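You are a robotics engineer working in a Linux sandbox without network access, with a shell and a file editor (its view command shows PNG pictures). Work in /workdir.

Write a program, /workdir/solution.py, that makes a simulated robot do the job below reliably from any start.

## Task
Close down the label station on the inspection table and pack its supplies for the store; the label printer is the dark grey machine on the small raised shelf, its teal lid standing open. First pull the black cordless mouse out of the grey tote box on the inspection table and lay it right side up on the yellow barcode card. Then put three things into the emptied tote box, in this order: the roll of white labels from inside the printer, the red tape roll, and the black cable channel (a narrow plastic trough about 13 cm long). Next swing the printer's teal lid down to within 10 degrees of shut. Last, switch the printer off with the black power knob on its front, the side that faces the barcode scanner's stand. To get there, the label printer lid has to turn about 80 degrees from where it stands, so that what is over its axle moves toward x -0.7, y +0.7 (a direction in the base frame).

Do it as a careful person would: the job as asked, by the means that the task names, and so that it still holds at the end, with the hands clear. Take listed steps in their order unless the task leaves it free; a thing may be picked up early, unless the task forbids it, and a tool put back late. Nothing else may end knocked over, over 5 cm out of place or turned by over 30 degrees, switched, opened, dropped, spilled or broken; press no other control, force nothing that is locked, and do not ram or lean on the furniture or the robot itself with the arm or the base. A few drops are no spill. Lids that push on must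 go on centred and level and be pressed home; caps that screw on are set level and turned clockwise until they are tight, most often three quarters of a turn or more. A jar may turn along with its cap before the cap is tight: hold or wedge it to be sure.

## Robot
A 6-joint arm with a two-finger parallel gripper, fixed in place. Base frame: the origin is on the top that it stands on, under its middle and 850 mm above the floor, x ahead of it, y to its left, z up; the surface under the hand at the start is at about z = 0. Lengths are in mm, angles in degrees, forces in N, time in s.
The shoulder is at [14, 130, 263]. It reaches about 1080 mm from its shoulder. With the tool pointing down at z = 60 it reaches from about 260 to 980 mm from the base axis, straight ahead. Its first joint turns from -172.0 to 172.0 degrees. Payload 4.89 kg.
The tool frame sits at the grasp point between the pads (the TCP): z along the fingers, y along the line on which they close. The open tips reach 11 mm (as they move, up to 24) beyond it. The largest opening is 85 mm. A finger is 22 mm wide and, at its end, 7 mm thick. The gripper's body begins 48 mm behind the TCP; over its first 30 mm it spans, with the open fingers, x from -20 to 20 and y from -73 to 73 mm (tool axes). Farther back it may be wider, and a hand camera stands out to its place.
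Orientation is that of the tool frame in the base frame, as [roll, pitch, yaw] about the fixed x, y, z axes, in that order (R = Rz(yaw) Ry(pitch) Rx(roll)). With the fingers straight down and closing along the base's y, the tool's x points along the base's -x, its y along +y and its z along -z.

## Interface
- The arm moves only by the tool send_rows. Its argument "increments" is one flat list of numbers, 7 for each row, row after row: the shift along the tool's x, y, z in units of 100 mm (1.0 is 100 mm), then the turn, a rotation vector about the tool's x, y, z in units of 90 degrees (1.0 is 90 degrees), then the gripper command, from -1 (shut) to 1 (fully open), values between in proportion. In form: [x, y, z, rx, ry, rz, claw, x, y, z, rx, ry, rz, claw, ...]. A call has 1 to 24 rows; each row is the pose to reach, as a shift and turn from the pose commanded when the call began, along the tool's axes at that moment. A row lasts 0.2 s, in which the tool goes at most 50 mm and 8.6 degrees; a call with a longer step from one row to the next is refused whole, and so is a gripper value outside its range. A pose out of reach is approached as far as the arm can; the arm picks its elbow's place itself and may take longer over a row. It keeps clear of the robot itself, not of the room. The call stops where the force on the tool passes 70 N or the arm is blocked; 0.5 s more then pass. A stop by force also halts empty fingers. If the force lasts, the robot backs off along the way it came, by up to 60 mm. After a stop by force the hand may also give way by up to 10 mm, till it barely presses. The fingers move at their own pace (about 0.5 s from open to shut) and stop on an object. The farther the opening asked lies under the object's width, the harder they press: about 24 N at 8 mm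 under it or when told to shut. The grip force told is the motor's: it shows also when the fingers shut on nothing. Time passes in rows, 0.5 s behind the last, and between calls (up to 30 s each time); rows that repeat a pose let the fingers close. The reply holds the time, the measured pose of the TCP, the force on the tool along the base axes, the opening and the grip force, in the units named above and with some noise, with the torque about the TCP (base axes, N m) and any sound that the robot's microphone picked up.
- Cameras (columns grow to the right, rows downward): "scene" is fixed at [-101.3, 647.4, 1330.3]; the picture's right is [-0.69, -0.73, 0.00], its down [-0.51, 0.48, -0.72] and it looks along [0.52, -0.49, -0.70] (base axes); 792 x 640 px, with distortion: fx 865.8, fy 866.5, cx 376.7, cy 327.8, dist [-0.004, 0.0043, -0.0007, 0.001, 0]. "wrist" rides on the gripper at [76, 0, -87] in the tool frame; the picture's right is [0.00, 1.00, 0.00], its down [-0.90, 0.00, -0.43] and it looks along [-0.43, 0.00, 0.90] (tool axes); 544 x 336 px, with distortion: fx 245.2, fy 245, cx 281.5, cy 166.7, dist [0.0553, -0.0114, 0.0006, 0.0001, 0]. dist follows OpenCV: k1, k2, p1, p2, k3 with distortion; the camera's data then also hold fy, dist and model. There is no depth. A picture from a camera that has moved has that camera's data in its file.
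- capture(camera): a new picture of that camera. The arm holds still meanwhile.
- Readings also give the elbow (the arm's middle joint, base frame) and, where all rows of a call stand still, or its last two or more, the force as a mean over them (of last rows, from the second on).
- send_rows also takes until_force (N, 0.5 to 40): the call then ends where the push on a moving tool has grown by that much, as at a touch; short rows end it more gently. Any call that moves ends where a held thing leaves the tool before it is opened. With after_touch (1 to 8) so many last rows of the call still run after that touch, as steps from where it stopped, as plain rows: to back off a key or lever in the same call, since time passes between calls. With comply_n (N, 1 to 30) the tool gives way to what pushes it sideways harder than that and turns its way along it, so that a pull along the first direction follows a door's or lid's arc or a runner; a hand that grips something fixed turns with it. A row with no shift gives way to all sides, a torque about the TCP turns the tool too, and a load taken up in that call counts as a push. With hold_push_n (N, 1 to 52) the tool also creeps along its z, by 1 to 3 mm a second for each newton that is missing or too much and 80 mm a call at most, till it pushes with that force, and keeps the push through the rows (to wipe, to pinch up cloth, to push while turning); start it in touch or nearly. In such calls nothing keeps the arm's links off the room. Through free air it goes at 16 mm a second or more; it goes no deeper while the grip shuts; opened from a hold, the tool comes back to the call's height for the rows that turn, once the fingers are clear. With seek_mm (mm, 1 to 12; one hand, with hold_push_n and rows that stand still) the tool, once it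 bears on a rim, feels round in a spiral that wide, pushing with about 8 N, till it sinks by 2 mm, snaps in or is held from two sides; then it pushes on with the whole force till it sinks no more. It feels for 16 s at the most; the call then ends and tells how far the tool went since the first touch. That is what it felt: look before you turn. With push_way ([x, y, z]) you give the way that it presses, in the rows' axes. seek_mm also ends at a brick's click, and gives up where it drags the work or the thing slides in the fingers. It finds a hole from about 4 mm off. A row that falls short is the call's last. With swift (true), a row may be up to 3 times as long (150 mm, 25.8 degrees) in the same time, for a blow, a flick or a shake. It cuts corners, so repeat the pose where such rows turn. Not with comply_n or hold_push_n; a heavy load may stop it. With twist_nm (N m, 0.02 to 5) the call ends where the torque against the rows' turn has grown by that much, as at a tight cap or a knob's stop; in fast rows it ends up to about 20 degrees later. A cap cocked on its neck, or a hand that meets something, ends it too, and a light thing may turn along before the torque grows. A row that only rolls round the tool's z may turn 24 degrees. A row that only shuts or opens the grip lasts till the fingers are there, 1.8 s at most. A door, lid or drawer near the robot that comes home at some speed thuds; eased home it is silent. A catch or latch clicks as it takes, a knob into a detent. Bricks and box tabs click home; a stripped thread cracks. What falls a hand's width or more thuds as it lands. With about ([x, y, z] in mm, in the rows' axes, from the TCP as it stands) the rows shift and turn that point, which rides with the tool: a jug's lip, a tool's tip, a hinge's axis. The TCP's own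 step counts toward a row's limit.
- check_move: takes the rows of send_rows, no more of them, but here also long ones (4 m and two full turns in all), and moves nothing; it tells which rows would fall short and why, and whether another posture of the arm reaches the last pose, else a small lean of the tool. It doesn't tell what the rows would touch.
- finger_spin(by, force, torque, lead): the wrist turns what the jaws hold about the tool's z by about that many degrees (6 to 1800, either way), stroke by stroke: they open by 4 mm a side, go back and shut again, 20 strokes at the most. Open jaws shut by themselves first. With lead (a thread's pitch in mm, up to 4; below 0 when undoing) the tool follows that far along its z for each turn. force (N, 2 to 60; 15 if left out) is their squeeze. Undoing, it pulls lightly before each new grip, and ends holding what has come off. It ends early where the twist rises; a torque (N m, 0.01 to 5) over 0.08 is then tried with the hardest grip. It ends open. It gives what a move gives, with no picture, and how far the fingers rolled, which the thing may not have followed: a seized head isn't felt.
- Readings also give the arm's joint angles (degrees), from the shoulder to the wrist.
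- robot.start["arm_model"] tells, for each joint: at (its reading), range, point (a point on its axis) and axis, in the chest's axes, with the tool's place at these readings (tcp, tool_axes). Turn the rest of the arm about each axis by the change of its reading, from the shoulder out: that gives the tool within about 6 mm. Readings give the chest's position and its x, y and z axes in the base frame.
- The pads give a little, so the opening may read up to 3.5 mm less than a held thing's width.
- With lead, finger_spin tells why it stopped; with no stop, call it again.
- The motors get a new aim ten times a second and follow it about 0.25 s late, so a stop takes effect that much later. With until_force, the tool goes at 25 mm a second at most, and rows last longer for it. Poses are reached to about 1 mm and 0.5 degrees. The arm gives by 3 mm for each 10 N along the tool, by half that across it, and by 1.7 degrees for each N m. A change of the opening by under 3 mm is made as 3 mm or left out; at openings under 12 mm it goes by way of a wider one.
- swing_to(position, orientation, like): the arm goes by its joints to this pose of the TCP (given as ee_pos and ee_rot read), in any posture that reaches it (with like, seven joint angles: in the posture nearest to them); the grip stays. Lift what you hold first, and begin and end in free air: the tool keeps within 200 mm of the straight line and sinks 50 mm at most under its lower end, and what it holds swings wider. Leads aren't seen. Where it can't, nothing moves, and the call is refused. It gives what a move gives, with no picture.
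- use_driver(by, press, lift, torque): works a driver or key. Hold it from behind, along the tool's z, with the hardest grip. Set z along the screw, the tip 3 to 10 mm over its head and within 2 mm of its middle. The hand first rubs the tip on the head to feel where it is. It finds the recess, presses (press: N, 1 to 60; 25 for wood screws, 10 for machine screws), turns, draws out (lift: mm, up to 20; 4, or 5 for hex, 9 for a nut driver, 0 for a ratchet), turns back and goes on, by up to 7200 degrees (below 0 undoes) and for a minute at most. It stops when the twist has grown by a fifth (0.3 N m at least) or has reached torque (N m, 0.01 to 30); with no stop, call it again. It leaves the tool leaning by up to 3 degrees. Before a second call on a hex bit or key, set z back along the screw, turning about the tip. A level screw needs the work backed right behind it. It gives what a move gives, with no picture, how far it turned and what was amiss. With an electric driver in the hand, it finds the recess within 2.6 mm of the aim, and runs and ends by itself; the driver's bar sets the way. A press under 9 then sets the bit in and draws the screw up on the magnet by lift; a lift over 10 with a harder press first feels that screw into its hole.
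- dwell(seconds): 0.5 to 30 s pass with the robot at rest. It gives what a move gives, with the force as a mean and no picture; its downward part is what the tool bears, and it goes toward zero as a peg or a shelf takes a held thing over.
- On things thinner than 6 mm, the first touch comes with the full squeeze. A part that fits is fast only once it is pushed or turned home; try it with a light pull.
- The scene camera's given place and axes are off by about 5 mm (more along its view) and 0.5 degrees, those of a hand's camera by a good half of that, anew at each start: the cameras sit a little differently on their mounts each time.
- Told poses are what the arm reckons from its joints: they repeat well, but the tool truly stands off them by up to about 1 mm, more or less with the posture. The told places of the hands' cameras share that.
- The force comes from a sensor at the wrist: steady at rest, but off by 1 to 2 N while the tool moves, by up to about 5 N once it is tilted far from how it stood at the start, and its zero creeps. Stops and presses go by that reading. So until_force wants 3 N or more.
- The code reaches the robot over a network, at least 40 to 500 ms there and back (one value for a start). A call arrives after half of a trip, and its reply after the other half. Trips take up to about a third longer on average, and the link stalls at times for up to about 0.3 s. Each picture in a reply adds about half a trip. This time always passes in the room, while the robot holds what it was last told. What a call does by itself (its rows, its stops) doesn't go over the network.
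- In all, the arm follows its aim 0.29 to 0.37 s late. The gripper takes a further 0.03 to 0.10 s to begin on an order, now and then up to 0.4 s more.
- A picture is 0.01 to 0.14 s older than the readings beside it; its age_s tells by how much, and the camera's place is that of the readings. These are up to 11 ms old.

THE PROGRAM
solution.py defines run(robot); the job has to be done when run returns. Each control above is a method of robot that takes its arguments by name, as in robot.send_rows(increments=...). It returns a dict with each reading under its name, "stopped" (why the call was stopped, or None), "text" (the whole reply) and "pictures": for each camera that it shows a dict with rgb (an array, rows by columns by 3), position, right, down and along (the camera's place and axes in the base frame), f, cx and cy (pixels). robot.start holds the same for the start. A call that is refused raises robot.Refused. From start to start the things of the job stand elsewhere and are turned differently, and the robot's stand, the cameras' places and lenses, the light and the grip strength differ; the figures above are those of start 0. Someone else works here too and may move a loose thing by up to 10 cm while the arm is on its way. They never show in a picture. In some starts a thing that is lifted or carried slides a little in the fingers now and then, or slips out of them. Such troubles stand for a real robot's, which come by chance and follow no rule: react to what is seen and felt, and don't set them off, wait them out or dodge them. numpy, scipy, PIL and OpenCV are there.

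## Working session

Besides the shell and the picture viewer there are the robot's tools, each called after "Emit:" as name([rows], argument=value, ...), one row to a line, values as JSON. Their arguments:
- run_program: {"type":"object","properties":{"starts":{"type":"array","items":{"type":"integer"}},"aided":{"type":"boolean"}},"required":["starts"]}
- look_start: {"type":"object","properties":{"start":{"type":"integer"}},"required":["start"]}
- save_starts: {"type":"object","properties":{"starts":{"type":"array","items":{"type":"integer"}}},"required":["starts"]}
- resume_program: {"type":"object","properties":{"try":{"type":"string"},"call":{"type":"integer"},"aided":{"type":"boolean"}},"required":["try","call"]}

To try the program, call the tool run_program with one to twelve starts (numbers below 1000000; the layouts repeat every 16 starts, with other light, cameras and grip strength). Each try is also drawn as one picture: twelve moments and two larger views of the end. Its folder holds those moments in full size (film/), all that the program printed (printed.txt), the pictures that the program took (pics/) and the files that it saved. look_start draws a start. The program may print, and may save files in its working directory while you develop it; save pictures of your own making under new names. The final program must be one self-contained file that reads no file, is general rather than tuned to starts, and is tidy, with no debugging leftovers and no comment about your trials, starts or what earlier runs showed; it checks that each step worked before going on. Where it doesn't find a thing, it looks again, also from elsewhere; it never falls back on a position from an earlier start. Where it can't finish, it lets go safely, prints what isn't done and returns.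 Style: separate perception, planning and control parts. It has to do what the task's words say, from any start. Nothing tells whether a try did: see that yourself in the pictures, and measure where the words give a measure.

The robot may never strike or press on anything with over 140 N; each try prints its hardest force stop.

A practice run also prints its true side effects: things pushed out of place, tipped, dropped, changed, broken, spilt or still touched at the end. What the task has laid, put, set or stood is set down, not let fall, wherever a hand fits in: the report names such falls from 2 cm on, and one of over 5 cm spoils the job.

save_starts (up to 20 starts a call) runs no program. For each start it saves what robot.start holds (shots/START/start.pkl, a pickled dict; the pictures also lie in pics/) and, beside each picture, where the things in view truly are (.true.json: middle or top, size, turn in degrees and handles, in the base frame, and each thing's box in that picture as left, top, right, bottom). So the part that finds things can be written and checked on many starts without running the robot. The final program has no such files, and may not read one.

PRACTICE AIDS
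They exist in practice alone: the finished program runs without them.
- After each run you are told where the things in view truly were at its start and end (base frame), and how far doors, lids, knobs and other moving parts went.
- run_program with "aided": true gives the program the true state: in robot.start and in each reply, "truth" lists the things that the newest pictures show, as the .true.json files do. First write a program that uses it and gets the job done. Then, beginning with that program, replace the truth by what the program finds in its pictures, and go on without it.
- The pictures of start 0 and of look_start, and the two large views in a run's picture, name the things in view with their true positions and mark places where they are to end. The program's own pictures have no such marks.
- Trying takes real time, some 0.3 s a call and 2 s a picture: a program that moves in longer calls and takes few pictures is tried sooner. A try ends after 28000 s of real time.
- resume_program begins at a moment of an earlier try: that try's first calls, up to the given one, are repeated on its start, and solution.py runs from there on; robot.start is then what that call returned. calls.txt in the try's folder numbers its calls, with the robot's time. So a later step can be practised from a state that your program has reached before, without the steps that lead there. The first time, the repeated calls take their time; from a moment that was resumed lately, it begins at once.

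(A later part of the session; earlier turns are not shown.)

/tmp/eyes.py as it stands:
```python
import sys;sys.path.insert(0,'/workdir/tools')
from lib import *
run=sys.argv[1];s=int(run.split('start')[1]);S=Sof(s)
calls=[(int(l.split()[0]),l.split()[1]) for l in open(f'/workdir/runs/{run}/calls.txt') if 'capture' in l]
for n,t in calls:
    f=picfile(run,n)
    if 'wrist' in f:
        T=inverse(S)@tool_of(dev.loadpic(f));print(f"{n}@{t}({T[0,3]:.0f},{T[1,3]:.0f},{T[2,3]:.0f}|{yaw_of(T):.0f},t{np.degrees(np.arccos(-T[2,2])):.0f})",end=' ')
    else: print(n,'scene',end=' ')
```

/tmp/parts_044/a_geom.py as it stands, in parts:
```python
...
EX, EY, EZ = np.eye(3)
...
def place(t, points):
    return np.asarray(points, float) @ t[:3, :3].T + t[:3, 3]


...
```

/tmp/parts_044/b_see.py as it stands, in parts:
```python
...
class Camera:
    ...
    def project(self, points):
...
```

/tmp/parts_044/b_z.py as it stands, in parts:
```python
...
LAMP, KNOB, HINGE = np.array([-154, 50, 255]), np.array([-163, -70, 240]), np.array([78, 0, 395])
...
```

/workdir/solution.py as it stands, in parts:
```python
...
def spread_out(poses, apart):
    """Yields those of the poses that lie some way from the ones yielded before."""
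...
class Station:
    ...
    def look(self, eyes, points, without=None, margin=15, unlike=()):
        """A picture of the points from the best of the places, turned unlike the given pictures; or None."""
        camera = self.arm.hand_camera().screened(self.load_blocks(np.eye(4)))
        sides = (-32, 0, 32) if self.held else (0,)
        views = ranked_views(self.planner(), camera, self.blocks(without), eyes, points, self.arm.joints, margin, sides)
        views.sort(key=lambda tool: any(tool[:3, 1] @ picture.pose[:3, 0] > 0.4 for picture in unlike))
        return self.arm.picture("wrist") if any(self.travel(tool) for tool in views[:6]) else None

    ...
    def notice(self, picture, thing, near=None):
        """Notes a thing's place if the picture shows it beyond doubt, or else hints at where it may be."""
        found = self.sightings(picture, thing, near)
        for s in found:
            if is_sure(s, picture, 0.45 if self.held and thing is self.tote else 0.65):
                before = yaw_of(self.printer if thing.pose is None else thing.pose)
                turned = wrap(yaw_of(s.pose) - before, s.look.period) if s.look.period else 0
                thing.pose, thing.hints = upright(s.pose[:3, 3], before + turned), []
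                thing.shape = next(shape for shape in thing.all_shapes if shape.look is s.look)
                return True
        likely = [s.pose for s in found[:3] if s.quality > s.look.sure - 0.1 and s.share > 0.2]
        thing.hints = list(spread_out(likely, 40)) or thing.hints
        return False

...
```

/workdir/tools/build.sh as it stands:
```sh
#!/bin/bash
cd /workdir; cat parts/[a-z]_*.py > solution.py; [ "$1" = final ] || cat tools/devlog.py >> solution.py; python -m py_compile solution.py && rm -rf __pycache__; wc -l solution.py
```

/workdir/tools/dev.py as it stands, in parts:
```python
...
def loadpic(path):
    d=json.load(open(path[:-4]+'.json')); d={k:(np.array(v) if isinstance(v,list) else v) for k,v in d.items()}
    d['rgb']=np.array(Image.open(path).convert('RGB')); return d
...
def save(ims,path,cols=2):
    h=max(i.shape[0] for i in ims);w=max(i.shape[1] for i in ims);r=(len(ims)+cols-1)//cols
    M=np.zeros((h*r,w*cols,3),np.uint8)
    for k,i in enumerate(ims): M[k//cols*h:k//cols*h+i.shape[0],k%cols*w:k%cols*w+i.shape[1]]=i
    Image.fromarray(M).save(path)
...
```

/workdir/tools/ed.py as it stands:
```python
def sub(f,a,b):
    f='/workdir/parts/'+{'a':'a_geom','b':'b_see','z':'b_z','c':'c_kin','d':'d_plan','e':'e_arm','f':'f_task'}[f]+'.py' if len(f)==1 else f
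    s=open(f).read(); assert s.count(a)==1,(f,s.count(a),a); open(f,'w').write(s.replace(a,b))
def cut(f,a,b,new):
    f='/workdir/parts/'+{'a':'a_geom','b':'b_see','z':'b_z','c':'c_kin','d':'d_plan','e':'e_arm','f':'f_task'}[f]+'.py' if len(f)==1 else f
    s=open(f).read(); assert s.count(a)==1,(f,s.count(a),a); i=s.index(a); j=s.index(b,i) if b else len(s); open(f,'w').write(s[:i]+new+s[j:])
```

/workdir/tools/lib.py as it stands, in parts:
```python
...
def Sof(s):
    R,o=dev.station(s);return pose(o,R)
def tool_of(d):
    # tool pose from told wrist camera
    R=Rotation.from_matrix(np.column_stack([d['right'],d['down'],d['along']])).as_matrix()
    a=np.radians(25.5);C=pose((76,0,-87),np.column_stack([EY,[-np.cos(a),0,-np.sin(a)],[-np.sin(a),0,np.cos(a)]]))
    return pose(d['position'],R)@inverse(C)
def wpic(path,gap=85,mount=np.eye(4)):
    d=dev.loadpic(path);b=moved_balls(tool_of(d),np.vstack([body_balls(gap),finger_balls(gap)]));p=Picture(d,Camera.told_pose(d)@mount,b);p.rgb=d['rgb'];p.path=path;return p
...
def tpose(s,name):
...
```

```bash
cd /workdir && awk -F'[][]' '$2>=75 && $2<=94' runs/044_start172/log.txt | grep -v "_send" | cut -c1-170; grep "sightings cable" runs/044_start172/log.txt | head -3 | cut -c1-170
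```

```text
[76] picture wrist eye (-259.5,-283.9,419.5|-129,t4) 0.0s
[76] sightings tote box (-260.9,-284.3,0.0|-0,t0)0.98/0.9 (-260.9,-284.3,0.0|-0,t0)0.98/0.9 (-259.7,-279.2,-0.0|2,t0)0.89/1.0 1.2s
[76] sightings cable channel (-412.1,-251.7,0.0|89,t0)0.95/0.4 (-412.6,-308.4,0.0|92,t0)0.93/0.3 (-346.4,-199.3,4.0|10,t0)0.61/0.4 0.4s
[76] sightings red tape roll (-344.7,-274.5,4.0|38,t0)1.00/1.0 (-344.7,-274.5,4.0|-7,t0)1.00/1.0 (-344.7,-274.5,4.0|-29,t0)1.00/1.0 0.1s
[78] picture wrist eye (-260.4,-282.9,419.6|-129,t4) 0.0s
[78] sightings tote box (-260.6,-284.6,0.0|179,t0)0.98/0.9 (-260.7,-284.2,-0.0|-0,t0)0.98/0.9 (-260.7,-284.2,0.0|-0,t0)0.98/0.9 1.2s
[78] sightings cable channel (-412.1,-259.6,0.0|89,t0)0.93/0.4 (-412.2,-320.5,0.0|90,t0)0.94/0.3 (-351.6,-370.7,4.0|173,t0)0.61/0.4 0.4s
[78] sightings label roll (-169.2,-284.9,4.0|179,t0)1.00/1.0 (-169.2,-284.9,4.0|-1,t0)1.00/1.0 (-169.2,-284.9,4.0|-1,t0)1.00/1.0 0.7s
[78] sightings red tape roll (-344.5,-274.1,4.0|39,t0)1.00/1.0 (-344.5,-274.2,4.0|-6,t0)1.00/1.0 (-344.5,-274.2,4.0|17,t0)1.00/1.0 0.0s
[80] picture wrist eye (-412.1,-259.5,330.0|-149,t4) 0.0s
[80] sightings cable channel (-346.5,-385.6,-0.0|-1,t0)0.72/0.4 (-380.6,-237.9,4.0|89,t0)0.44/0.6 (-151.0,-252.1,4.0|25,t0)0.55/0.4 0.2s
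[82] picture wrist eye (-346.1,-385.5,329.9|172,t4) 0.0s
[82] sightings cable channel (-264.0,-181.7,0.0|-0,t0)0.93/0.4 (-240.0,-181.8,0.0|-0,t0)0.94/0.4 (-70.5,-582.5,-0.0|3,t0)0.08/0.4 0.2s
[84] picture wrist eye (-262.9,-181.3,329.8|-129,t4) 0.0s
[84] sightings cable channel (-330.1,-386.5,-0.0|-0,t0)0.92/0.4 (-234.0,-387.2,-0.0|-0,t0)0.94/0.4 (-354.1,-386.2,-0.0|-1,t0)0.95/0.4 0.2s
[86] picture wrist eye (-234.5,-386.7,331.0|-168,t4) 0.0s
[86] sightings cable channel (-299.9,-181.6,0.0|-1,t0)0.92/0.4 (-324.8,-181.2,0.0|-2,t0)0.90/0.3 (-189.0,-354.2,4.0|-0,t0)0.20/0.8 0.2s
[88] picture wrist eye (-411.4,-421.4,314.5|172,t23) 0.0s
[88] sightings cable channel (-323.9,-181.2,0.0|-0,t0)1.00/0.4 (-346.0,-181.1,0.0|-1,t0)0.92/0.4 (-381.0,-227.7,4.0|87,t0)0.59/0.5 0.2s
[91] picture wrist eye (-324.7,-180.5,330.0|11,t4) 0.0s
[91] sightings cable channel (-311.5,-387.1,-0.0|-0,t0)0.90/0.4 (-267.9,-387.4,-0.0|0,t0)0.90/0.4 (-335.7,-379.6,-0.0|170,t0)0.82/0.4 0.3s
[92] picture scene eye (87.0,-1628.5,1481.4|8,t50) 0.0s
[92] sightings cable channel (183.3,-198.6,0.0|74,t0)1.00/1.0 (48.5,-33.7,0.0|9,t0)0.72/0.7 (-49.3,-698.9,-0.0|30,t0)0.43/1.0 0.5s
[94] picture wrist eye (182.7,-199.6,329.2|-29,t4) 0.0s
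[94] sightings cable channel (181.7,-191.9,0.0|74,t0)0.97/1.0 (59.2,-24.6,0.0|10,t0)0.88/0.5 (35.4,-28.7,0.0|10,t0)0.90/0.4 0.1s
[94] plan_pick cable channel tilt 10 cost 6.9 (175.3,-214.4,26.4|74,t10) False 3.0s
[0] sightings cable channel (178.7,-190.2,-0.0|73,t0)1.00/1.0 (-141.1,-743.8,-0.0|47,t0)0.83/0.6 (203.9,-468.7,0.0|51,t0)0.48/1.0 0.8s
[11] sightings cable channel (36.3,-619.0,-0.0|28,t0)0.29/0.7 (-1.8,-652.6,-0.0|35,t0)0.19/0.6 (21.9,-635.9,-0.0|35,t0)0.17/0.6 0.5s
[13] sightings cable channel (-56.0,-690.9,-0.0|35,t0)0.34/1.0 (133.8,-547.8,-0.0|29,t0)0.18/0.7 (-95.7,-723.7,-0.0|46,t0)0.17/1.0 0.1s
```

```bash
cd /workdir && python - <<'E'
import sys;sys.path.insert(0,'tools')
from ed import *
sub('f','''        likely = [s.pose for s in found[:3] if s.quality > s.look.sure - 0.1 and s.share > 0.2]
        thing.hints = list(spread_out(likely, 40)) or thing.hints
''','''        likely = [s for s in found[:3] if s.quality > s.look.sure - 0.1 and s.share > 0.2]
        in_view, half_hidden = [s.pose for s in likely if s.share > 0.5], [s.pose for s in likely if s.share <= 0.5]
        thing.hints = list(spread_out(in_view + thing.hints + half_hidden, 40))[:3]
''')
E
awk 'length>120{print FILENAME": "FNR}' parts/[a-z]_*.py; (python tools/dry.py 0 > /tmp/d1.txt 2>&1 &); python tools/dry.py 11; sleep 2; cat /tmp/d1.txt; tools/build.sh final; cp solution.py /tmp/solution_045.py; rm -rf /tmp/parts_045; cp -r parts /tmp/parts_045; python -m pyflakes solution.py 2>&1 | head; grep -n "open(\|_log\|start [0-9]" solution.py | head
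```

```text
11 mouse t10 l0 c2>(21,-15,180)c9 | roll>(84,0,180)c19 | red t t-10 l0 c2>(-84,-10,60)c14 | cable t0 l0 c5>(0,-10,-120)c5 [26, 11, 3, 14, 6, 10, 13, 35] 131 329 41s
0 mouse t10 l0 c2>(0,-0,180)c19 | roll>(84,0,180)c19 | red t t10 l0 c1>(-84,-10,-0)c14 | cable t-10 l-4 c9>(-12,-10,-90)c5 [24, 14, 6, 14, 12, 10, 13, 35] 127 316 28s
2119 solution.py
python3.13: No module named pyflakes
```

Emit:
run_program(starts=[176,177,178,179,180,181,182,183,184,185,186,187])

```text
start 176: the program ran to its end; ended at 350 s after 129 calls; force stops 0; side effects: none; picture: runs/045_start176/film.png
truly, at the start (base frame, mm): cordless mouse middle [516.0, 21.0, 21.0], turned 135.0 degrees; route card middle [456.0, -289.0, 0.0], turned -36.0 degrees; label roll middle [902.0, 39.0, 324.0], turned -135.0 degrees; order 4107 tote box top [516.0, 21.0, 4.0], turned 135.0 degrees; tape roll middle [600.0, -198.0, 10.0], turned 146.0 degrees; cable channel middle [912.0, -146.0, 12.0], turned -59.0 degrees; label printer lid middle [927.0, 13.0, 493.0], turned to 85.0 degrees (shut 0.0, open 85.0); label printer power switch middle [738.0, 104.0, 240.0], turned to 90.0 degrees (shut 0.0, open 90.0)
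truly, at the end (base frame, mm): cordless mouse middle [457.0, -290.0, 18.0], turned 54.0 degrees; route card middle [456.0, -289.0, 0.0], turned -36.0 degrees; label roll middle [585.0, -49.0, 44.0], turned -135.0 degrees; order 4107 tote box top [516.0, 21.0, 4.0], turned 135.0 degrees; tape roll middle [449.0, 73.0, 14.0], turned 146.0 degrees; cable channel middle [506.0, 18.0, 16.0], turned -135.0 degrees; label printer lid middle [885.0, 56.0, 362.0], turned to -0.0 degrees (shut 0.0, open 85.0); label printer power switch middle [738.0, 104.0, 240.0], turned to 0.0 degrees (shut 0.0, open 90.0); label printer print button middle [727.0, 86.0, 315.0], slid to -0.0 (shut 0.0, open 5.0); tote box middle [516.0, 21.0, 50.0], turned 135.0 degrees; barcode scanner middle [617.0, 394.0, 194.0], turned -170.0 degrees; grey holder clamp middle [409.0, -123.0, 41.0], turned to 0.0 degrees (shut 0.0, open 90.0); harness connector middle [284.0, -16.0, 11.0], turned 62.0 degrees
truly, parts that move: label printer lid turns from 0 (shut) to 85 (open) degrees: 85 at the start, -0 to 85 on the way, -0 at the end; label printer power switch turns from 0 (shut) to 90 (open) degrees: 90 at the start, -0 to 90 on the way, 0 at the end; label printer print button slides from 0 (shut) to 5 (open) mm: -0 at the start, -0 to -0 on the way, -0 at the end; grey holder clamp turns from 0 (shut) to 90 (open) degrees: 0 at the start, 0 to 0 on the way, 0 at the end; blue holder clamp turns from 0 (shut) to 90 (open) degrees: 0 at the start, 0 to 0 on the way, 0 at the end; scanner trigger slides from 0 (shut) to 5 (open) mm: -0 at the start, -0 to -0 on the way, -0 at the end
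The label station is closed down.

start 177: the program ran to its end; ended at 420 s after 129 calls; force stops 0; side effects: none; picture: runs/045_start177/film.png
truly, at the start (base frame, mm): cordless mouse middle [300.0, 330.0, 21.0], turned 180.0 degrees; route card middle [404.0, 6.0, 0.0], turned -108.0 degrees; label roll middle [560.0, 615.0, 324.0], turned -90.0 degrees; order 4107 tote box top [300.0, 330.0, 4.0], turned 180.0 degrees; tape roll middle [596.0, 212.0, 10.0], turned -55.0 degrees; cable channel middle [674.0, 374.0, 12.0], turned 119.0 degrees; label printer lid middle [597.0, 615.0, 493.0], turned to 85.0 degrees (shut 0.0, open 85.0); label printer power switch middle [398.0, 545.0, 240.0], turned to 90.0 degrees (shut 0.0, open 90.0)
truly, at the end (base frame, mm): cordless mouse middle [404.0, 7.0, 18.0], turned 162.0 degrees; route card middle [404.0, 6.0, 0.0], turned -108.0 degrees; label roll middle [386.0, 326.0, 43.0], turned -91.0 degrees; order 4107 tote box top [300.0, 330.0, 4.0], turned 180.0 degrees; tape roll middle [217.0, 320.0, 14.0], turned -56.0 degrees; cable channel middle [306.0, 320.0, 16.0], turned -60.0 degrees; label printer lid middle [537.0, 615.0, 362.0], turned to -0.0 degrees (shut 0.0, open 85.0); label printer power switch middle [398.0, 545.0, 240.0], turned to -0.0 degrees (shut 0.0, open 90.0); label printer print button middle [403.0, 525.0, 315.0], slid to -0.0 (shut 0.0, open 5.0); tote box middle [300.0, 330.0, 50.0], turned 180.0 degrees; barcode scanner middle [108.0, 664.0, 194.0], turned -125.0 degrees; grey holder clamp middle [326.0, 152.0, 41.0], turned to 0.0 degrees (shut 0.0, open 90.0); harness connector middle [162.0, 140.0, 11.0], turned 107.0 degrees
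truly, parts that move: label printer lid turns from 0 (shut) to 85 (open) degrees: 85 at the start, -0 to 85 on the way, -0 at the end; label printer power switch turns from 0 (shut) to 90 (open) degrees: 90 at the start, 0 to 90 on the way, -0 at the end; label printer print button slides from 0 (shut) to 5 (open) mm: -0 at the start, -0 to -0 on the way, -0 at the end; grey holder clamp turns from 0 (shut) to 90 (open) degrees: 0 at the start, 0 to 0 on the way, 0 at the end; blue holder clamp turns from 0 (shut) to 90 (open) degrees: 0 at the start, 0 to 0 on the way, 0 at the end; scanner trigger slides from 0 (shut) to 5 (open) mm: -0 at the start, -0 to -0 on the way, -0 at the end
The label station is closed down.

start 178: the program ran to its end; ended at 456 s after 164 calls; force stops 0; side effects: none; picture: runs/045_start178/film.png
truly, at the start (base frame, mm): cordless mouse middle [330.0, -250.0, 21.0], turned 90.0 degrees; route card middle [94.0, -495.0, 0.0], turned 52.0 degrees; label roll middle [615.0, -510.0, 324.0], turned -180.0 degrees; order 4107 tote box top [330.0, -250.0, 4.0], turned 90.0 degrees; tape roll middle [372.0, -472.0, 10.0], turned -94.0 degrees; cable channel middle [373.0, -653.0, 12.0], turned 93.0 degrees; label printer lid middle [615.0, -546.0, 493.0], turned to 85.0 degrees (shut 0.0, open 85.0); label printer power switch middle [545.0, -348.0, 240.0], turned to 90.0 degrees (shut 0.0, open 90.0)
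truly, at the end (base frame, mm): cordless mouse middle [107.0, -496.0, 18.0], turned 97.0 degrees; route card middle [94.0, -495.0, 0.0], turned 52.0 degrees; label roll middle [329.0, -336.0, 43.0], turned 180.0 degrees; order 4107 tote box top [330.0, -250.0, 4.0], turned 90.0 degrees; tape roll middle [340.0, -172.0, 14.0], turned -94.0 degrees; cable channel middle [340.0, -256.0, 16.0], turned -30.0 degrees; label printer lid middle [615.0, -486.0, 362.0], turned to -0.0 degrees (shut 0.0, open 85.0); label printer power switch middle [545.0, -348.0, 240.0], turned to 0.0 degrees (shut 0.0, open 90.0); label printer print button middle [525.0, -353.0, 315.0], slid to -0.0 (shut 0.0, open 5.0); tote box middle [330.0, -250.0, 50.0], turned 90.0 degrees; grey holder clamp middle [152.0, -276.0, 41.0], turned to 0.0 degrees (shut 0.0, open 90.0); barcode scanner middle [664.0, -58.0, 194.0], turned 145.0 degrees; harness connector middle [140.0, -112.0, 11.0], turned 17.0 degrees
truly, parts that move: label printer lid turns from 0 (shut) to 85 (open) degrees: 85 at the start, -0 to 85 on the way, -0 at the end; label printer power switch turns from 0 (shut) to 90 (open) degrees: 90 at the start, 0 to 90 on the way, 0 at the end; label printer print button slides from 0 (shut) to 5 (open) mm: -0 at the start, -0 to -0 on the way, -0 at the end; grey holder clamp turns from 0 (shut) to 90 (open) degrees: 0 at the start, 0 to 0 on the way, 0 at the end; blue holder clamp turns from 0 (shut) to 90 (open) degrees: 0 at the start, 0 to 0 on the way, 0 at the end; scanner trigger slides from 0 (shut) to 5 (open) mm: -0 at the start, -0 to -0 on the way, -0 at the end
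The label station is closed down.

start 179: the program ran to its end; ended at 376 s after 124 calls; force stops 0; side effects: none; picture: runs/045_start179/film.png
truly, at the start (base frame, mm): cordless mouse middle [516.0, 21.0, 21.0], turned 135.0 degrees; route card middle [549.0, -290.0, 0.0], turned -112.0 degrees; label roll middle [902.0, 39.0, 324.0], turned -135.0 degrees; order 4107 tote box top [516.0, 21.0, 4.0], turned 135.0 degrees; tape roll middle [728.0, -86.0, 10.0], turned -43.0 degrees; cable channel middle [838.0, -260.0, 12.0], turned 153.0 degrees; label printer lid middle [927.0, 13.0, 493.0], turned to 85.0 degrees (shut 0.0, open 85.0); label printer power switch middle [738.0, 104.0, 240.0], turned to 90.0 degrees (shut 0.0, open 90.0)
truly, at the end (base frame, mm): cordless mouse middle [550.0, -290.0, 18.0], turned 159.0 degrees; route card middle [549.0, -290.0, 0.0], turned -112.0 degrees; label roll middle [576.0, -40.0, 43.0], turned -135.0 degrees; order 4107 tote box top [516.0, 21.0, 4.0], turned 135.0 degrees; tape roll middle [463.0, 89.0, 14.0], turned -13.0 degrees; cable channel middle [509.0, 12.0, 16.0], turned 15.0 degrees; label printer lid middle [885.0, 56.0, 362.0], turned to -0.0 degrees (shut 0.0, open 85.0); label printer power switch middle [738.0, 104.0, 240.0], turned to 0.0 degrees (shut 0.0, open 90.0); label printer print button middle [727.0, 86.0, 315.0], slid to -0.0 (shut 0.0, open 5.0); tote box middle [516.0, 21.0, 50.0], turned 135.0 degrees; grey holder clamp middle [409.0, -123.0, 41.0], turned to 0.0 degrees (shut 0.0, open 90.0); barcode scanner middle [617.0, 394.0, 194.0], turned -170.0 degrees; harness connector middle [284.0, -16.0, 11.0], turned 62.0 degrees
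truly, parts that move: label printer lid turns from 0 (shut) to 85 (open) degrees: 85 at the start, -0 to 85 on the way, -0 at the end; label printer power switch turns from 0 (shut) to 90 (open) degrees: 90 at the start, 0 to 90 on the way, 0 at the end; label printer print button slides from 0 (shut) to 5 (open) mm: -0 at the start, -0 to -0 on the way, -0 at the end; grey holder clamp turns from 0 (shut) to 90 (open) degrees: 0 at the start, 0 to 0 on the way, 0 at the end; blue holder clamp turns from 0 (shut) to 90 (open) degrees: 0 at the start, 0 to 0 on the way, 0 at the end; scanner trigger slides from 0 (shut) to 5 (open) mm: -0 at the start, -0 to -0 on the way, -0 at the end
The label station is closed down.

start 180: the program ran to its end; ended at 433 s after 156 calls; force stops 0; side effects: none; picture: runs/045_start180/film.png
truly, at the start (base frame, mm): cordless mouse middle [445.0, -50.0, 21.0], turned 135.0 degrees; route card middle [520.0, -351.0, 0.0], turned 24.0 degrees; label roll middle [831.0, -32.0, 324.0], turned -135.0 degrees; order 4107 tote box top [445.0, -50.0, 4.0], turned 135.0 degrees; tape roll middle [395.0, -274.0, 10.0], turned -102.0 degrees; cable channel middle [760.0, -325.0, 12.0], turned -36.0 degrees; label printer lid middle [856.0, -57.0, 493.0], turned to 85.0 degrees (shut 0.0, open 85.0); label printer power switch middle [667.0, 33.0, 240.0], turned to 90.0 degrees (shut 0.0, open 90.0)
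truly, at the end (base frame, mm): cordless mouse middle [521.0, -351.0, 18.0], turned 114.0 degrees; route card middle [520.0, -351.0, 0.0], turned 24.0 degrees; label roll middle [511.0, -115.0, 43.0], turned -135.0 degrees; order 4107 tote box top [445.0, -50.0, 4.0], turned 135.0 degrees; tape roll middle [379.0, 3.0, 14.0], turned -98.0 degrees; cable channel middle [450.0, -53.0, 16.0], turned -165.0 degrees; label printer lid middle [814.0, -15.0, 362.0], turned to -0.0 degrees (shut 0.0, open 85.0); label printer power switch middle [667.0, 33.0, 240.0], turned to 0.0 degrees (shut 0.0, open 90.0); label printer print button middle [656.0, 16.0, 315.0], slid to -0.0 (shut 0.0, open 5.0); tote box middle [445.0, -50.0, 50.0], turned 135.0 degrees; barcode scanner middle [546.0, 323.0, 194.0], turned -170.0 degrees; grey holder clamp middle [338.0, -194.0, 41.0], turned to 0.0 degrees (shut 0.0, open 90.0); harness connector middle [214.0, -86.0, 11.0], turned 62.0 degrees
truly, parts that move: label printer lid turns from 0 (shut) to 85 (open) degrees: 85 at the start, -0 to 85 on the way, -0 at the end; label printer power switch turns from 0 (shut) to 90 (open) degrees: 90 at the start, -0 to 90 on the way, 0 at the end; label printer print button slides from 0 (shut) to 5 (open) mm: -0 at the start, -0 to -0 on the way, -0 at the end; grey holder clamp turns from 0 (shut) to 90 (open) degrees: 0 at the start, 0 to 0 on the way, 0 at the end; blue holder clamp turns from 0 (shut) to 90 (open) degrees: 0 at the start, 0 to 0 on the way, 0 at the end; scanner trigger slides from 0 (shut) to 5 (open) mm: -0 at the start, -0 to -0 on the way, -0 at the end
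The label station is closed down.

start 181: the program ran to its end; ended at 437 s after 149 calls; force stops 0; side effects: none; picture: runs/045_start181/film.png
truly, at the start (base frame, mm): cordless mouse middle [445.0, 21.0, 21.0], turned 135.0 degrees; route card middle [264.0, -301.0, 0.0], turned -35.0 degrees; label roll middle [831.0, 39.0, 324.0], turned -135.0 degrees; order 4107 tote box top [445.0, 21.0, 4.0], turned 135.0 degrees; tape roll middle [816.0, -191.0, 10.0], turned 170.0 degrees; cable channel middle [899.0, -379.0, 12.0], turned -61.0 degrees; label printer lid middle [856.0, 13.0, 493.0], turned to 85.0 degrees (shut 0.0, open 85.0); label printer power switch middle [667.0, 104.0, 240.0], turned to 90.0 degrees (shut 0.0, open 90.0)
truly, at the end (base frame, mm): cordless mouse middle [266.0, -303.0, 18.0], turned 53.0 degrees; route card middle [264.0, -301.0, 0.0], turned -35.0 degrees; label roll middle [506.0, -42.0, 43.0], turned -135.0 degrees; order 4107 tote box top [445.0, 21.0, 4.0], turned 135.0 degrees; tape roll middle [394.0, 87.0, 14.0], turned -160.0 degrees; cable channel middle [444.0, 37.0, 16.0], turned -135.0 degrees; label printer lid middle [814.0, 56.0, 362.0], turned to -0.0 degrees (shut 0.0, open 85.0); label printer power switch middle [667.0, 104.0, 240.0], turned to -0.0 degrees (shut 0.0, open 90.0); label printer print button middle [656.0, 86.0, 315.0], slid to -0.0 (shut 0.0, open 5.0); tote box middle [445.0, 21.0, 50.0], turned 135.0 degrees; grey holder clamp middle [338.0, -123.0, 41.0], turned to 0.0 degrees (shut 0.0, open 90.0); barcode scanner middle [546.0, 394.0, 194.0], turned -170.0 degrees; harness connector middle [214.0, -16.0, 11.0], turned 62.0 degrees
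truly, parts that move: label printer lid turns from 0 (shut) to 85 (open) degrees: 85 at the start, -0 to 85 on the way, -0 at the end; label printer power switch turns from 0 (shut) to 90 (open) degrees: 90 at the start, 0 to 90 on the way, -0 at the end; label printer print button slides from 0 (shut) to 5 (open) mm: -0 at the start, -0 to -0 on the way, -0 at the end; grey holder clamp turns from 0 (shut) to 90 (open) degrees: 0 at the start, 0 to 0 on the way, 0 at the end; blue holder clamp turns from 0 (shut) to 90 (open) degrees: 0 at the start, 0 to 0 on the way, 0 at the end; scanner trigger slides from 0 (shut) to 5 (open) mm: -0 at the start, -0 to -0 on the way, -0 at the end
The label station is closed down.

start 182: the program ran to its end; ended at 383 s after 150 calls; force stops 0; side effects: none; picture: runs/045_start182/film.png
truly, at the start (base frame, mm): cordless mouse middle [445.0, -50.0, 21.0], turned 135.0 degrees; route card middle [358.0, -287.0, 0.0], turned -136.0 degrees; label roll middle [831.0, -32.0, 324.0], turned -135.0 degrees; order 4107 tote box top [445.0, -50.0, 4.0], turned 135.0 degrees; tape roll middle [676.0, -171.0, 10.0], turned -159.0 degrees; cable channel middle [902.0, -353.0, 12.0], turned 152.0 degrees; label printer lid middle [856.0, -57.0, 493.0], turned to 85.0 degrees (shut 0.0, open 85.0); label printer power switch middle [667.0, 33.0, 240.0], turned to 90.0 degrees (shut 0.0, open 90.0)
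truly, at the end (base frame, mm): cordless mouse middle [361.0, -290.0, 18.0], turned 134.0 degrees; route card middle [358.0, -287.0, 0.0], turned -136.0 degrees; label roll middle [504.0, -110.0, 44.0], turned -135.0 degrees; order 4107 tote box top [445.0, -50.0, 4.0], turned 135.0 degrees; tape roll middle [411.0, 28.0, 14.0], turned -130.0 degrees; cable channel middle [429.0, -47.0, 16.0], turned -165.0 degrees; label printer lid middle [814.0, -15.0, 362.0], turned to -0.0 degrees (shut 0.0, open 85.0); label printer power switch middle [667.0, 33.0, 240.0], turned to 0.0 degrees (shut 0.0, open 90.0); label printer print button middle [656.0, 16.0, 315.0], slid to -0.0 (shut 0.0, open 5.0); tote box middle [445.0, -50.0, 50.0], turned 135.0 degrees; barcode scanner middle [546.0, 323.0, 194.0], turned -170.0 degrees; grey holder clamp middle [338.0, -194.0, 41.0], turned to 0.0 degrees (shut 0.0, open 90.0); harness connector middle [214.0, -86.0, 11.0], turned 62.0 degrees
truly, parts that move: label printer lid turns from 0 (shut) to 85 (open) degrees: 85 at the start, -0 to 85 on the way, -0 at the end; label printer power switch turns from 0 (shut) to 90 (open) degrees: 90 at the start, -0 to 90 on the way, 0 at the end; label printer print button slides from 0 (shut) to 5 (open) mm: -0 at the start, -0 to -0 on the way, -0 at the end; grey holder clamp turns from 0 (shut) to 90 (open) degrees: 0 at the start, 0 to 0 on the way, 0 at the end; scanner trigger slides from 0 (shut) to 5 (open) mm: -0 at the start, -0 to -0 on the way, -0 at the end
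The label station is closed down.

start 183: the program ran to its end; ended at 353 s after 129 calls; force stops 0; side effects: none; picture: runs/045_start183/film.png
truly, at the start (base frame, mm): cordless mouse middle [300.0, 380.0, 21.0], turned 180.0 degrees; route card middle [513.0, 123.0, 0.0], turned 30.0 degrees; label roll middle [560.0, 665.0, 324.0], turned -90.0 degrees; order 4107 tote box top [300.0, 380.0, 4.0], turned 180.0 degrees; tape roll middle [654.0, 314.0, 10.0], turned -76.0 degrees; cable channel middle [837.0, 467.0, 12.0], turned -87.0 degrees; label printer lid middle [597.0, 665.0, 493.0], turned to 85.0 degrees (shut 0.0, open 85.0); label printer power switch middle [398.0, 595.0, 240.0], turned to 90.0 degrees (shut 0.0, open 90.0)
truly, at the end (base frame, mm): cordless mouse middle [513.0, 123.0, 18.0], turned 120.0 degrees; route card middle [513.0, 123.0, 0.0], turned 30.0 degrees; label roll middle [389.0, 378.0, 44.0], turned -90.0 degrees; order 4107 tote box top [300.0, 380.0, 4.0], turned 180.0 degrees; tape roll middle [216.0, 390.0, 14.0], turned -15.0 degrees; cable channel middle [300.0, 381.0, 16.0], turned -120.0 degrees; label printer lid middle [537.0, 665.0, 362.0], turned to -0.0 degrees (shut 0.0, open 85.0); label printer power switch middle [398.0, 595.0, 240.0], turned to 0.0 degrees (shut 0.0, open 90.0); label printer print button middle [403.0, 575.0, 315.0], slid to -0.0 (shut 0.0, open 5.0); tote box middle [300.0, 380.0, 50.0], turned 180.0 degrees; grey holder clamp middle [326.0, 202.0, 41.0], turned to 0.0 degrees (shut 0.0, open 90.0); barcode scanner middle [108.0, 714.0, 194.0], turned -125.0 degrees; harness connector middle [162.0, 190.0, 11.0], turned 107.0 degrees
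truly, parts that move: label printer lid turns from 0 (shut) to 85 (open) degrees: 85 at the start, -0 to 85 on the way, -0 at the end; label printer power switch turns from 0 (shut) to 90 (open) degrees: 90 at the start, 0 to 90 on the way, 0 at the end; label printer print button slides from 0 (shut) to 5 (open) mm: -0 at the start, -0 to -0 on the way, -0 at the end; grey holder clamp turns from 0 (shut) to 90 (open) degrees: 0 at the start, 0 to 0 on the way, 0 at the end; blue holder clamp turns from 0 (shut) to 90 (open) degrees: 0 at the start, 0 to 0 on the way, 0 at the end; scanner trigger slides from 0 (shut) to 5 (open) mm: -0 at the start, -0 to -0 on the way, -0 at the end
The label station is closed down.

start 184: the program ran to its end; ended at 427 s after 152 calls; force stops 0; side effects: none; picture: runs/045_start184/film.png
truly, at the start (base frame, mm): cordless mouse middle [445.0, 21.0, 21.0], turned 135.0 degrees; route card middle [347.0, -211.0, 0.0], turned -17.0 degrees; label roll middle [831.0, 39.0, 324.0], turned -135.0 degrees; order 4107 tote box top [445.0, 21.0, 4.0], turned 135.0 degrees; tape roll middle [728.0, -265.0, 10.0], turned 101.0 degrees; cable channel middle [826.0, -170.0, 12.0], turned 179.0 degrees; label printer lid middle [856.0, 13.0, 493.0], turned to 85.0 degrees (shut 0.0, open 85.0); label printer power switch middle [667.0, 104.0, 240.0], turned to 90.0 degrees (shut 0.0, open 90.0)
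truly, at the end (base frame, mm): cordless mouse middle [351.0, -218.0, 18.0], turned -77.0 degrees; route card middle [347.0, -211.0, 0.0], turned -17.0 degrees; label roll middle [511.0, -47.0, 43.0], turned -135.0 degrees; order 4107 tote box top [452.0, 15.0, 4.0], turned 135.0 degrees; tape roll middle [399.0, 82.0, 14.0], turned 101.0 degrees; cable channel middle [452.0, 14.0, 16.0], turned 15.0 degrees; label printer lid middle [814.0, 56.0, 362.0], turned to -0.0 degrees (shut 0.0, open 85.0); label printer power switch middle [667.0, 104.0, 240.0], turned to -0.0 degrees (shut 0.0, open 90.0); label printer print button middle [656.0, 86.0, 315.0], slid to -0.0 (shut 0.0, open 5.0); tote box middle [452.0, 15.0, 50.0], turned 135.0 degrees; grey holder clamp middle [338.0, -123.0, 41.0], turned to 0.0 degrees (shut 0.0, open 90.0); barcode scanner middle [546.0, 394.0, 194.0], turned -170.0 degrees; harness connector middle [214.0, -16.0, 11.0], turned 62.0 degrees
truly, parts that move: label printer lid turns from 0 (shut) to 85 (open) degrees: 85 at the start, -0 to 85 on the way, -0 at the end; label printer power switch turns from 0 (shut) to 90 (open) degrees: 90 at the start, -0 to 90 on the way, -0 at the end; label printer print button slides from 0 (shut) to 5 (open) mm: -0 at the start, -0 to -0 on the way, -0 at the end; grey holder clamp turns from 0 (shut) to 90 (open) degrees: 0 at the start, 0 to 0 on the way, 0 at the end; blue holder clamp turns from 0 (shut) to 90 (open) degrees: 0 at the start, 0 to 0 on the way, 0 at the end; scanner trigger slides from 0 (shut) to 5 (open) mm: -0 at the start, -0 to -0 on the way, -0 at the end
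The label station is closed down.

start 185: the program ran to its end; ended at 373 s after 140 calls; force stops 0; side effects: none; picture: runs/045_start185/film.png
truly, at the start (base frame, mm): cordless mouse middle [330.0, -300.0, 21.0], turned 90.0 degrees; route card middle [101.0, -447.0, 0.0], turned 34.0 degrees; label roll middle [615.0, -560.0, 324.0], turned -180.0 degrees; order 4107 tote box top [330.0, -300.0, 4.0], turned 90.0 degrees; tape roll middle [222.0, -578.0, 10.0], turned 26.0 degrees; cable channel middle [286.0, -659.0, 12.0], turned -176.0 degrees; label printer lid middle [615.0, -596.0, 493.0], turned to 85.0 degrees (shut 0.0, open 85.0); label printer power switch middle [545.0, -398.0, 240.0], turned to 90.0 degrees (shut 0.0, open 90.0)
truly, at the end (base frame, mm): cordless mouse middle [117.0, -443.0, 18.0], turned 109.0 degrees; route card middle [101.0, -447.0, 0.0], turned 34.0 degrees; label roll middle [330.0, -385.0, 44.0], turned -180.0 degrees; order 4107 tote box top [330.0, -300.0, 4.0], turned 90.0 degrees; tape roll middle [319.0, -222.0, 14.0], turned -8.0 degrees; cable channel middle [322.0, -306.0, 16.0], turned -150.0 degrees; label printer lid middle [615.0, -536.0, 362.0], turned to -0.0 degrees (shut 0.0, open 85.0); label printer power switch middle [545.0, -398.0, 240.0], turned to -0.0 degrees (shut 0.0, open 90.0); label printer print button middle [525.0, -403.0, 315.0], slid to -0.0 (shut 0.0, open 5.0); tote box middle [330.0, -300.0, 50.0], turned 90.0 degrees; grey holder clamp middle [152.0, -326.0, 41.0], turned to 0.0 degrees (shut 0.0, open 90.0); barcode scanner middle [665.0, -107.0, 194.0], turned 145.0 degrees; harness connector middle [140.0, -162.0, 11.0], turned 17.0 degrees
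truly, parts that move: label printer lid turns from 0 (shut) to 85 (open) degrees: 85 at the start, -0 to 85 on the way, -0 at the end; label printer power switch turns from 0 (shut) to 90 (open) degrees: 90 at the start, -0 to 90 on the way, -0 at the end; label printer print button slides from 0 (shut) to 5 (open) mm: -0 at the start, -0 to -0 on the way, -0 at the end; grey holder clamp turns from 0 (shut) to 90 (open) degrees: 0 at the start, 0 to 0 on the way, 0 at the end; blue holder clamp turns from 0 (shut) to 90 (open) degrees: 0 at the start, 0 to 0 on the way, 0 at the end; scanner trigger slides from 0 (shut) to 5 (open) mm: -0 at the start, -0 to -0 on the way, -0 at the end
The label station is closed down.

start 186: the program ran to its end; ended at 363 s after 128 calls; force stops 0; side effects: none; picture: runs/045_start186/film.png
truly, at the start (base frame, mm): cordless mouse middle [516.0, 21.0, 21.0], turned 135.0 degrees; route card middle [481.0, -279.0, 0.0], turned -3.0 degrees; label roll middle [902.0, 39.0, 324.0], turned -135.0 degrees; order 4107 tote box top [516.0, 21.0, 4.0], turned 135.0 degrees; tape roll middle [869.0, -243.0, 10.0], turned -38.0 degrees; cable channel middle [745.0, -258.0, 12.0], turned -139.0 degrees; label printer lid middle [927.0, 13.0, 493.0], turned to 85.0 degrees (shut 0.0, open 85.0); label printer power switch middle [738.0, 104.0, 240.0], turned to 90.0 degrees (shut 0.0, open 90.0)
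truly, at the end (base frame, mm): cordless mouse middle [480.0, -279.0, 18.0], turned 87.0 degrees; route card middle [481.0, -279.0, 0.0], turned -3.0 degrees; label roll middle [577.0, -40.0, 43.0], turned -135.0 degrees; order 4107 tote box top [516.0, 21.0, 4.0], turned 135.0 degrees; tape roll middle [463.0, 88.0, 14.0], turned 22.0 degrees; cable channel middle [504.0, 17.0, 16.0], turned -165.0 degrees; label printer lid middle [885.0, 56.0, 362.0], turned to -0.0 degrees (shut 0.0, open 85.0); label printer power switch middle [738.0, 104.0, 240.0], turned to 0.0 degrees (shut 0.0, open 90.0); label printer print button middle [727.0, 86.0, 315.0], slid to -0.0 (shut 0.0, open 5.0); tote box middle [516.0, 21.0, 50.0], turned 135.0 degrees; barcode scanner middle [617.0, 394.0, 194.0], turned -170.0 degrees; grey holder clamp middle [409.0, -123.0, 41.0], turned to 0.0 degrees (shut 0.0, open 90.0); harness connector middle [284.0, -16.0, 11.0], turned 62.0 degrees
truly, parts that move: label printer lid turns from 0 (shut) to 85 (open) degrees: 85 at the start, -0 to 85 on the way, -0 at the end; label printer power switch turns from 0 (shut) to 90 (open) degrees: 90 at the start, -0 to 90 on the way, 0 at the end; label printer print button slides from 0 (shut) to 5 (open) mm: -0 at the start, -0 to -0 on the way, -0 at the end; grey holder clamp turns from 0 (shut) to 90 (open) degrees: 0 at the start, 0 to 0 on the way, 0 at the end; blue holder clamp turns from 0 (shut) to 90 (open) degrees: 0 at the start, 0 to 0 on the way, 0 at the end; scanner trigger slides from 0 (shut) to 5 (open) mm: -0 at the start, -0 to -0 on the way, -0 at the end
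The label station is closed down.

start 187: the program ran to its end; ended at 356 s after 128 calls; force stops 0; side effects: none; picture: runs/045_start187/film.png
truly, at the start (base frame, mm): cordless mouse middle [300.0, 380.0, 21.0], turned -180.0 degrees; route card middle [342.0, 111.0, 0.0], turned -9.0 degrees; label roll middle [560.0, 665.0, 324.0], turned -90.0 degrees; order 4107 tote box top [300.0, 380.0, 4.0], turned -180.0 degrees; tape roll middle [402.0, 193.0, 10.0], turned 4.0 degrees; cable channel middle [757.0, 398.0, 12.0], turned -106.0 degrees; label printer lid middle [596.0, 665.0, 493.0], turned to 85.0 degrees (shut 0.0, open 85.0); label printer power switch middle [398.0, 595.0, 240.0], turned to 90.0 degrees (shut 0.0, open 90.0)
truly, at the end (base frame, mm): cordless mouse middle [351.0, 95.0, 18.0], turned 80.0 degrees; route card middle [342.0, 111.0, 0.0], turned -9.0 degrees; label roll middle [386.0, 380.0, 44.0], turned -91.0 degrees; order 4107 tote box top [300.0, 380.0, 4.0], turned -180.0 degrees; tape roll middle [216.0, 371.0, 14.0], turned 64.0 degrees; cable channel middle [287.0, 370.0, 16.0], turned -90.0 degrees; label printer lid middle [536.0, 665.0, 362.0], turned to -0.0 degrees (shut 0.0, open 85.0); label printer power switch middle [398.0, 595.0, 240.0], turned to 0.0 degrees (shut 0.0, open 90.0); label printer print button middle [403.0, 575.0, 315.0], slid to -0.0 (shut 0.0, open 5.0); tote box middle [300.0, 380.0, 50.0], turned -180.0 degrees; barcode scanner middle [108.0, 714.0, 194.0], turned -125.0 degrees; grey holder clamp middle [326.0, 202.0, 41.0], turned to 0.0 degrees (shut 0.0, open 90.0); harness connector middle [162.0, 190.0, 11.0], turned 107.0 degrees
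truly, parts that move: label printer lid turns from 0 (shut) to 85 (open) degrees: 85 at the start, -0 to 85 on the way, -0 at the end; label printer power switch turns from 0 (shut) to 90 (open) degrees: 90 at the start, 0 to 90 on the way, 0 at the end; label printer print button slides from 0 (shut) to 5 (open) mm: -0 at the start, -0 to -0 on the way, -0 at the end; grey holder clamp turns from 0 (shut) to 90 (open) degrees: 0 at the start, 0 to 0 on the way, 0 at the end; scanner trigger slides from 0 (shut) to 5 (open) mm: -0 at the start, -0 to -0 on the way, -0 at the end
The label station is closed down.
```

```bash
cd /workdir && cat > /tmp/ends.py <<'E'
import sys;sys.path.insert(0,'/workdir/tools')
from lib import *
pre=sys.argv[1];ims=[]
for d in sorted(glob.glob(f'/workdir/runs/{pre}_start*')):
    s=int(d.split('start')[1]);fs=sorted(glob.glob(d+'/pics/*wrist.png'));last=wpic(fs[-1]);card=tpose(s,'route card');best=None
    for f in fs[10:]:
        T=tool_of(dev.loadpic(f));e=dev.loadpic(f)['position']
        if np.linalg.norm(e[:2]-card[:2,3])<130 and 300<e[2]<345: best=f
    p=wpic(best);c=p.project(card[None,:3,3]+18*EZ)[0].astype(int);im=cv2.copyMakeBorder(p.rgb,99,99,99,99,cv2.BORDER_CONSTANT)
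    m=cv2.resize((255*(im[c[1]+39:c[1]+159,c[0]+39:c[0]+159]/255.)**.6).astype(np.uint8),(240,240),interpolation=cv2.INTER_CUBIC)
    t=cv2.resize(last.rgb[20:280,130:420],(268,240));k=wpic(fs[-2],25);S=Sof(s);c=k.project(place(S,[KNOB+(0,40,0)]))[0].astype(int)
    im=np.hstack([m,t]);cv2.putText(im,str(s),(5,22),0,.7,(255,0,255),2);ims.append(im)
dev.save(ims,'/workdir/view/m.png',3)
E
python /tmp/ends.py 045; for s in 178 180 181 182 184 185; do echo; echo "== $s"; python /tmp/eyes.py 045_start$s | sed 's/@[0-9.]*//g; s/|[^)]*)/)/g' | cut -d' ' -f5-; done
```

```text
== 178
11(-278,-250,311) 13(-8,-481,219) 16(-260,-284,162) 24(-256,-246,221) 26(-280,-253,310) 29(-255,-294,163) 37(-252,-254,220) 39(-281,-254,310) 47(-313,-262,224) 49(-255,-247,311) 52(-281,-281,164) 60(-77,-548,237) 62(-13,-508,159) 69(-23,-473,222) 71(-281,-253,309) 75(-57,-1,410) 82(-175,-285,211) 89(-280,-254,310) 91(-281,-254,310) 95(-35,-246,157) 102(-336,-276,162) 109(-237,-316,310) 111(-238,-317,311) 113(139,-281,222) 116(167,-241,161) 124(-264,-294,165) 131(-264,-342,318) 134(-92,-269,542) 144(-8,-299,507) 151(-14,-300,499) 154(-236,-101,274) 162(-210,-31,294) 164(-256,-247,340) 

== 180
11(-243,-245,314) 13(36,-419,226) 16(-260,-283,163) 25(-265,-248,228) 27(-277,-253,314) 30(-258,-284,163) 37(38,-502,239) 39(7,-445,160) 46(-11,-475,225) 48(-278,-319,314) 54(-57,2,409) 65(-57,1,409) 73(-174,-283,209) 80(-240,-254,315) 82(-241,-254,313) 85(-134,-478,157) 92(-343,-295,160) 99(-240,-252,314) 101(-241,-253,315) 104(162,-290,224) 107(179,-252,160) 115(-264,-301,163) 122(-288,-306,315) 125(-28,-298,517) 135(-48,-300,479) 143(-12,-300,479) 146(-236,-101,273) 154(-212,-40,295) 156(-249,-230,352) 

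== 181
11(-298,-265,306) 13(-162,-619,216) 16(-258,-285,163) 25(-288,-262,220) 27(-279,-254,307) 29(-257,-289,163) 36(-90,-661,235) 38(-158,-640,160) 44(-141,-608,217) 46(-280,-254,306) 50(-57,-2,410) 57(-175,-286,210) 64(-279,-254,307) 66(-278,-253,306) 69(163,-212,217) 72(153,-176,157) 80(-342,-277,160) 87(-239,-317,307) 89(-239,-319,307) 91(-87,-297,217) 93(-376,-311,217) 95(-372,-260,216) 96 scene 98(301,-291,220) 101(322,-242,162) 109(-272,-253,166) 116(-229,-311,307) 119(-31,-293,516) 129(-41,-293,484) 136(-13,-295,476) 139(-235,-104,271) 147(-209,-27,291) 149(-253,-249,337) 

== 182
11(-220,-259,308) 13(-119,-503,218) 16(-259,-283,161) 23(-86,-485,236) 25(-149,-514,159) 32(-155,-477,219) 34(-289,-260,308) 38(-57,1,410) 46(-175,-285,210) 54(-231,-261,307) 56(-230,-262,307) 59(2,-256,149) 66(-335,-256,160) 73(-277,-251,307) 75(-278,-251,307) 77(-428,-224,217) 79(-284,53,216) 81(-633,192,273) 83(-430,-275,215) 84 scene 87(142,-268,216) 90(295,-171,161) 97(295,-171,161) 99(282,-213,217) 101(249,-218,161) 103(214,-229,161) 110(-282,-312,163) 117(-230,-260,307) 119(8,-300,520) 129(-49,-293,477) 137(-11,-294,475) 140(-235,-101,272) 148(-208,-25,292) 150(-250,-229,345) 

== 184
11(-280,-263,311) 13(-156,-495,221) 16(-259,-285,162) 23(-291,-262,224) 25(-191,-269,225) 27(-282,-253,311) 35(-243,-296,224) 37(-247,-246,311) 40(-213,-291,163) 47(-97,-535,237) 50(-156,-521,159) 56(-173,-555,222) 58(-228,-319,311) 63(-58,-1,408) 70(-166,-287,210) 77(-273,-253,311) 79(-273,-253,311) 81(105,-275,220) 84(144,-290,156) 91(-333,-278,159) 98(-273,-253,311) 100(-273,-252,311) 103(159,-137,160) 112(-260,-303,164) 119(-218,-308,310) 122(-34,-295,517) 132(-4,-298,487) 139(-17,-296,480) 142(-236,-101,273) 150(-209,-36,296) 152(-247,-245,341) 

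== 185
12(-308,-232,309) 14(-134,-451,219) 17(-262,-283,163) 24(-182,-516,234) 26(-117,-497,160) 33(-138,-466,219) 35(-282,-251,308) 39(-59,1,408) 47(-175,-283,208) 54(-282,-252,309) 56(-282,-251,309) 59(19,-391,155) 66(-344,-295,159) 70(-307,-278,220) 72(-232,-258,309) 75(-331,-316,161) 82(-337,-292,161) 89(-232,-256,309) 91(-232,-258,309) 94(97,-305,161) 101(-266,-274,164) 108(-291,-260,309) 110(-92,-266,543) 120(-34,-293,508) 127(-14,-296,499) 130(-237,-101,272) 138(-210,-29,294) 140(-256,-246,339) 
```

```bash
cd /workdir && cmp solution.py /tmp/solution_045.py && echo same && wc -l solution.py && ls view/m.png && ls runs | tail -15
```

```text
same
2119 solution.py
view/m.png
044_start1056
044_start1077
044_start172
045_start176
045_start177
045_start178
045_start179
045_start180
045_start181
045_start182
045_start183
045_start184
045_start185
045_start186
045_start187
```

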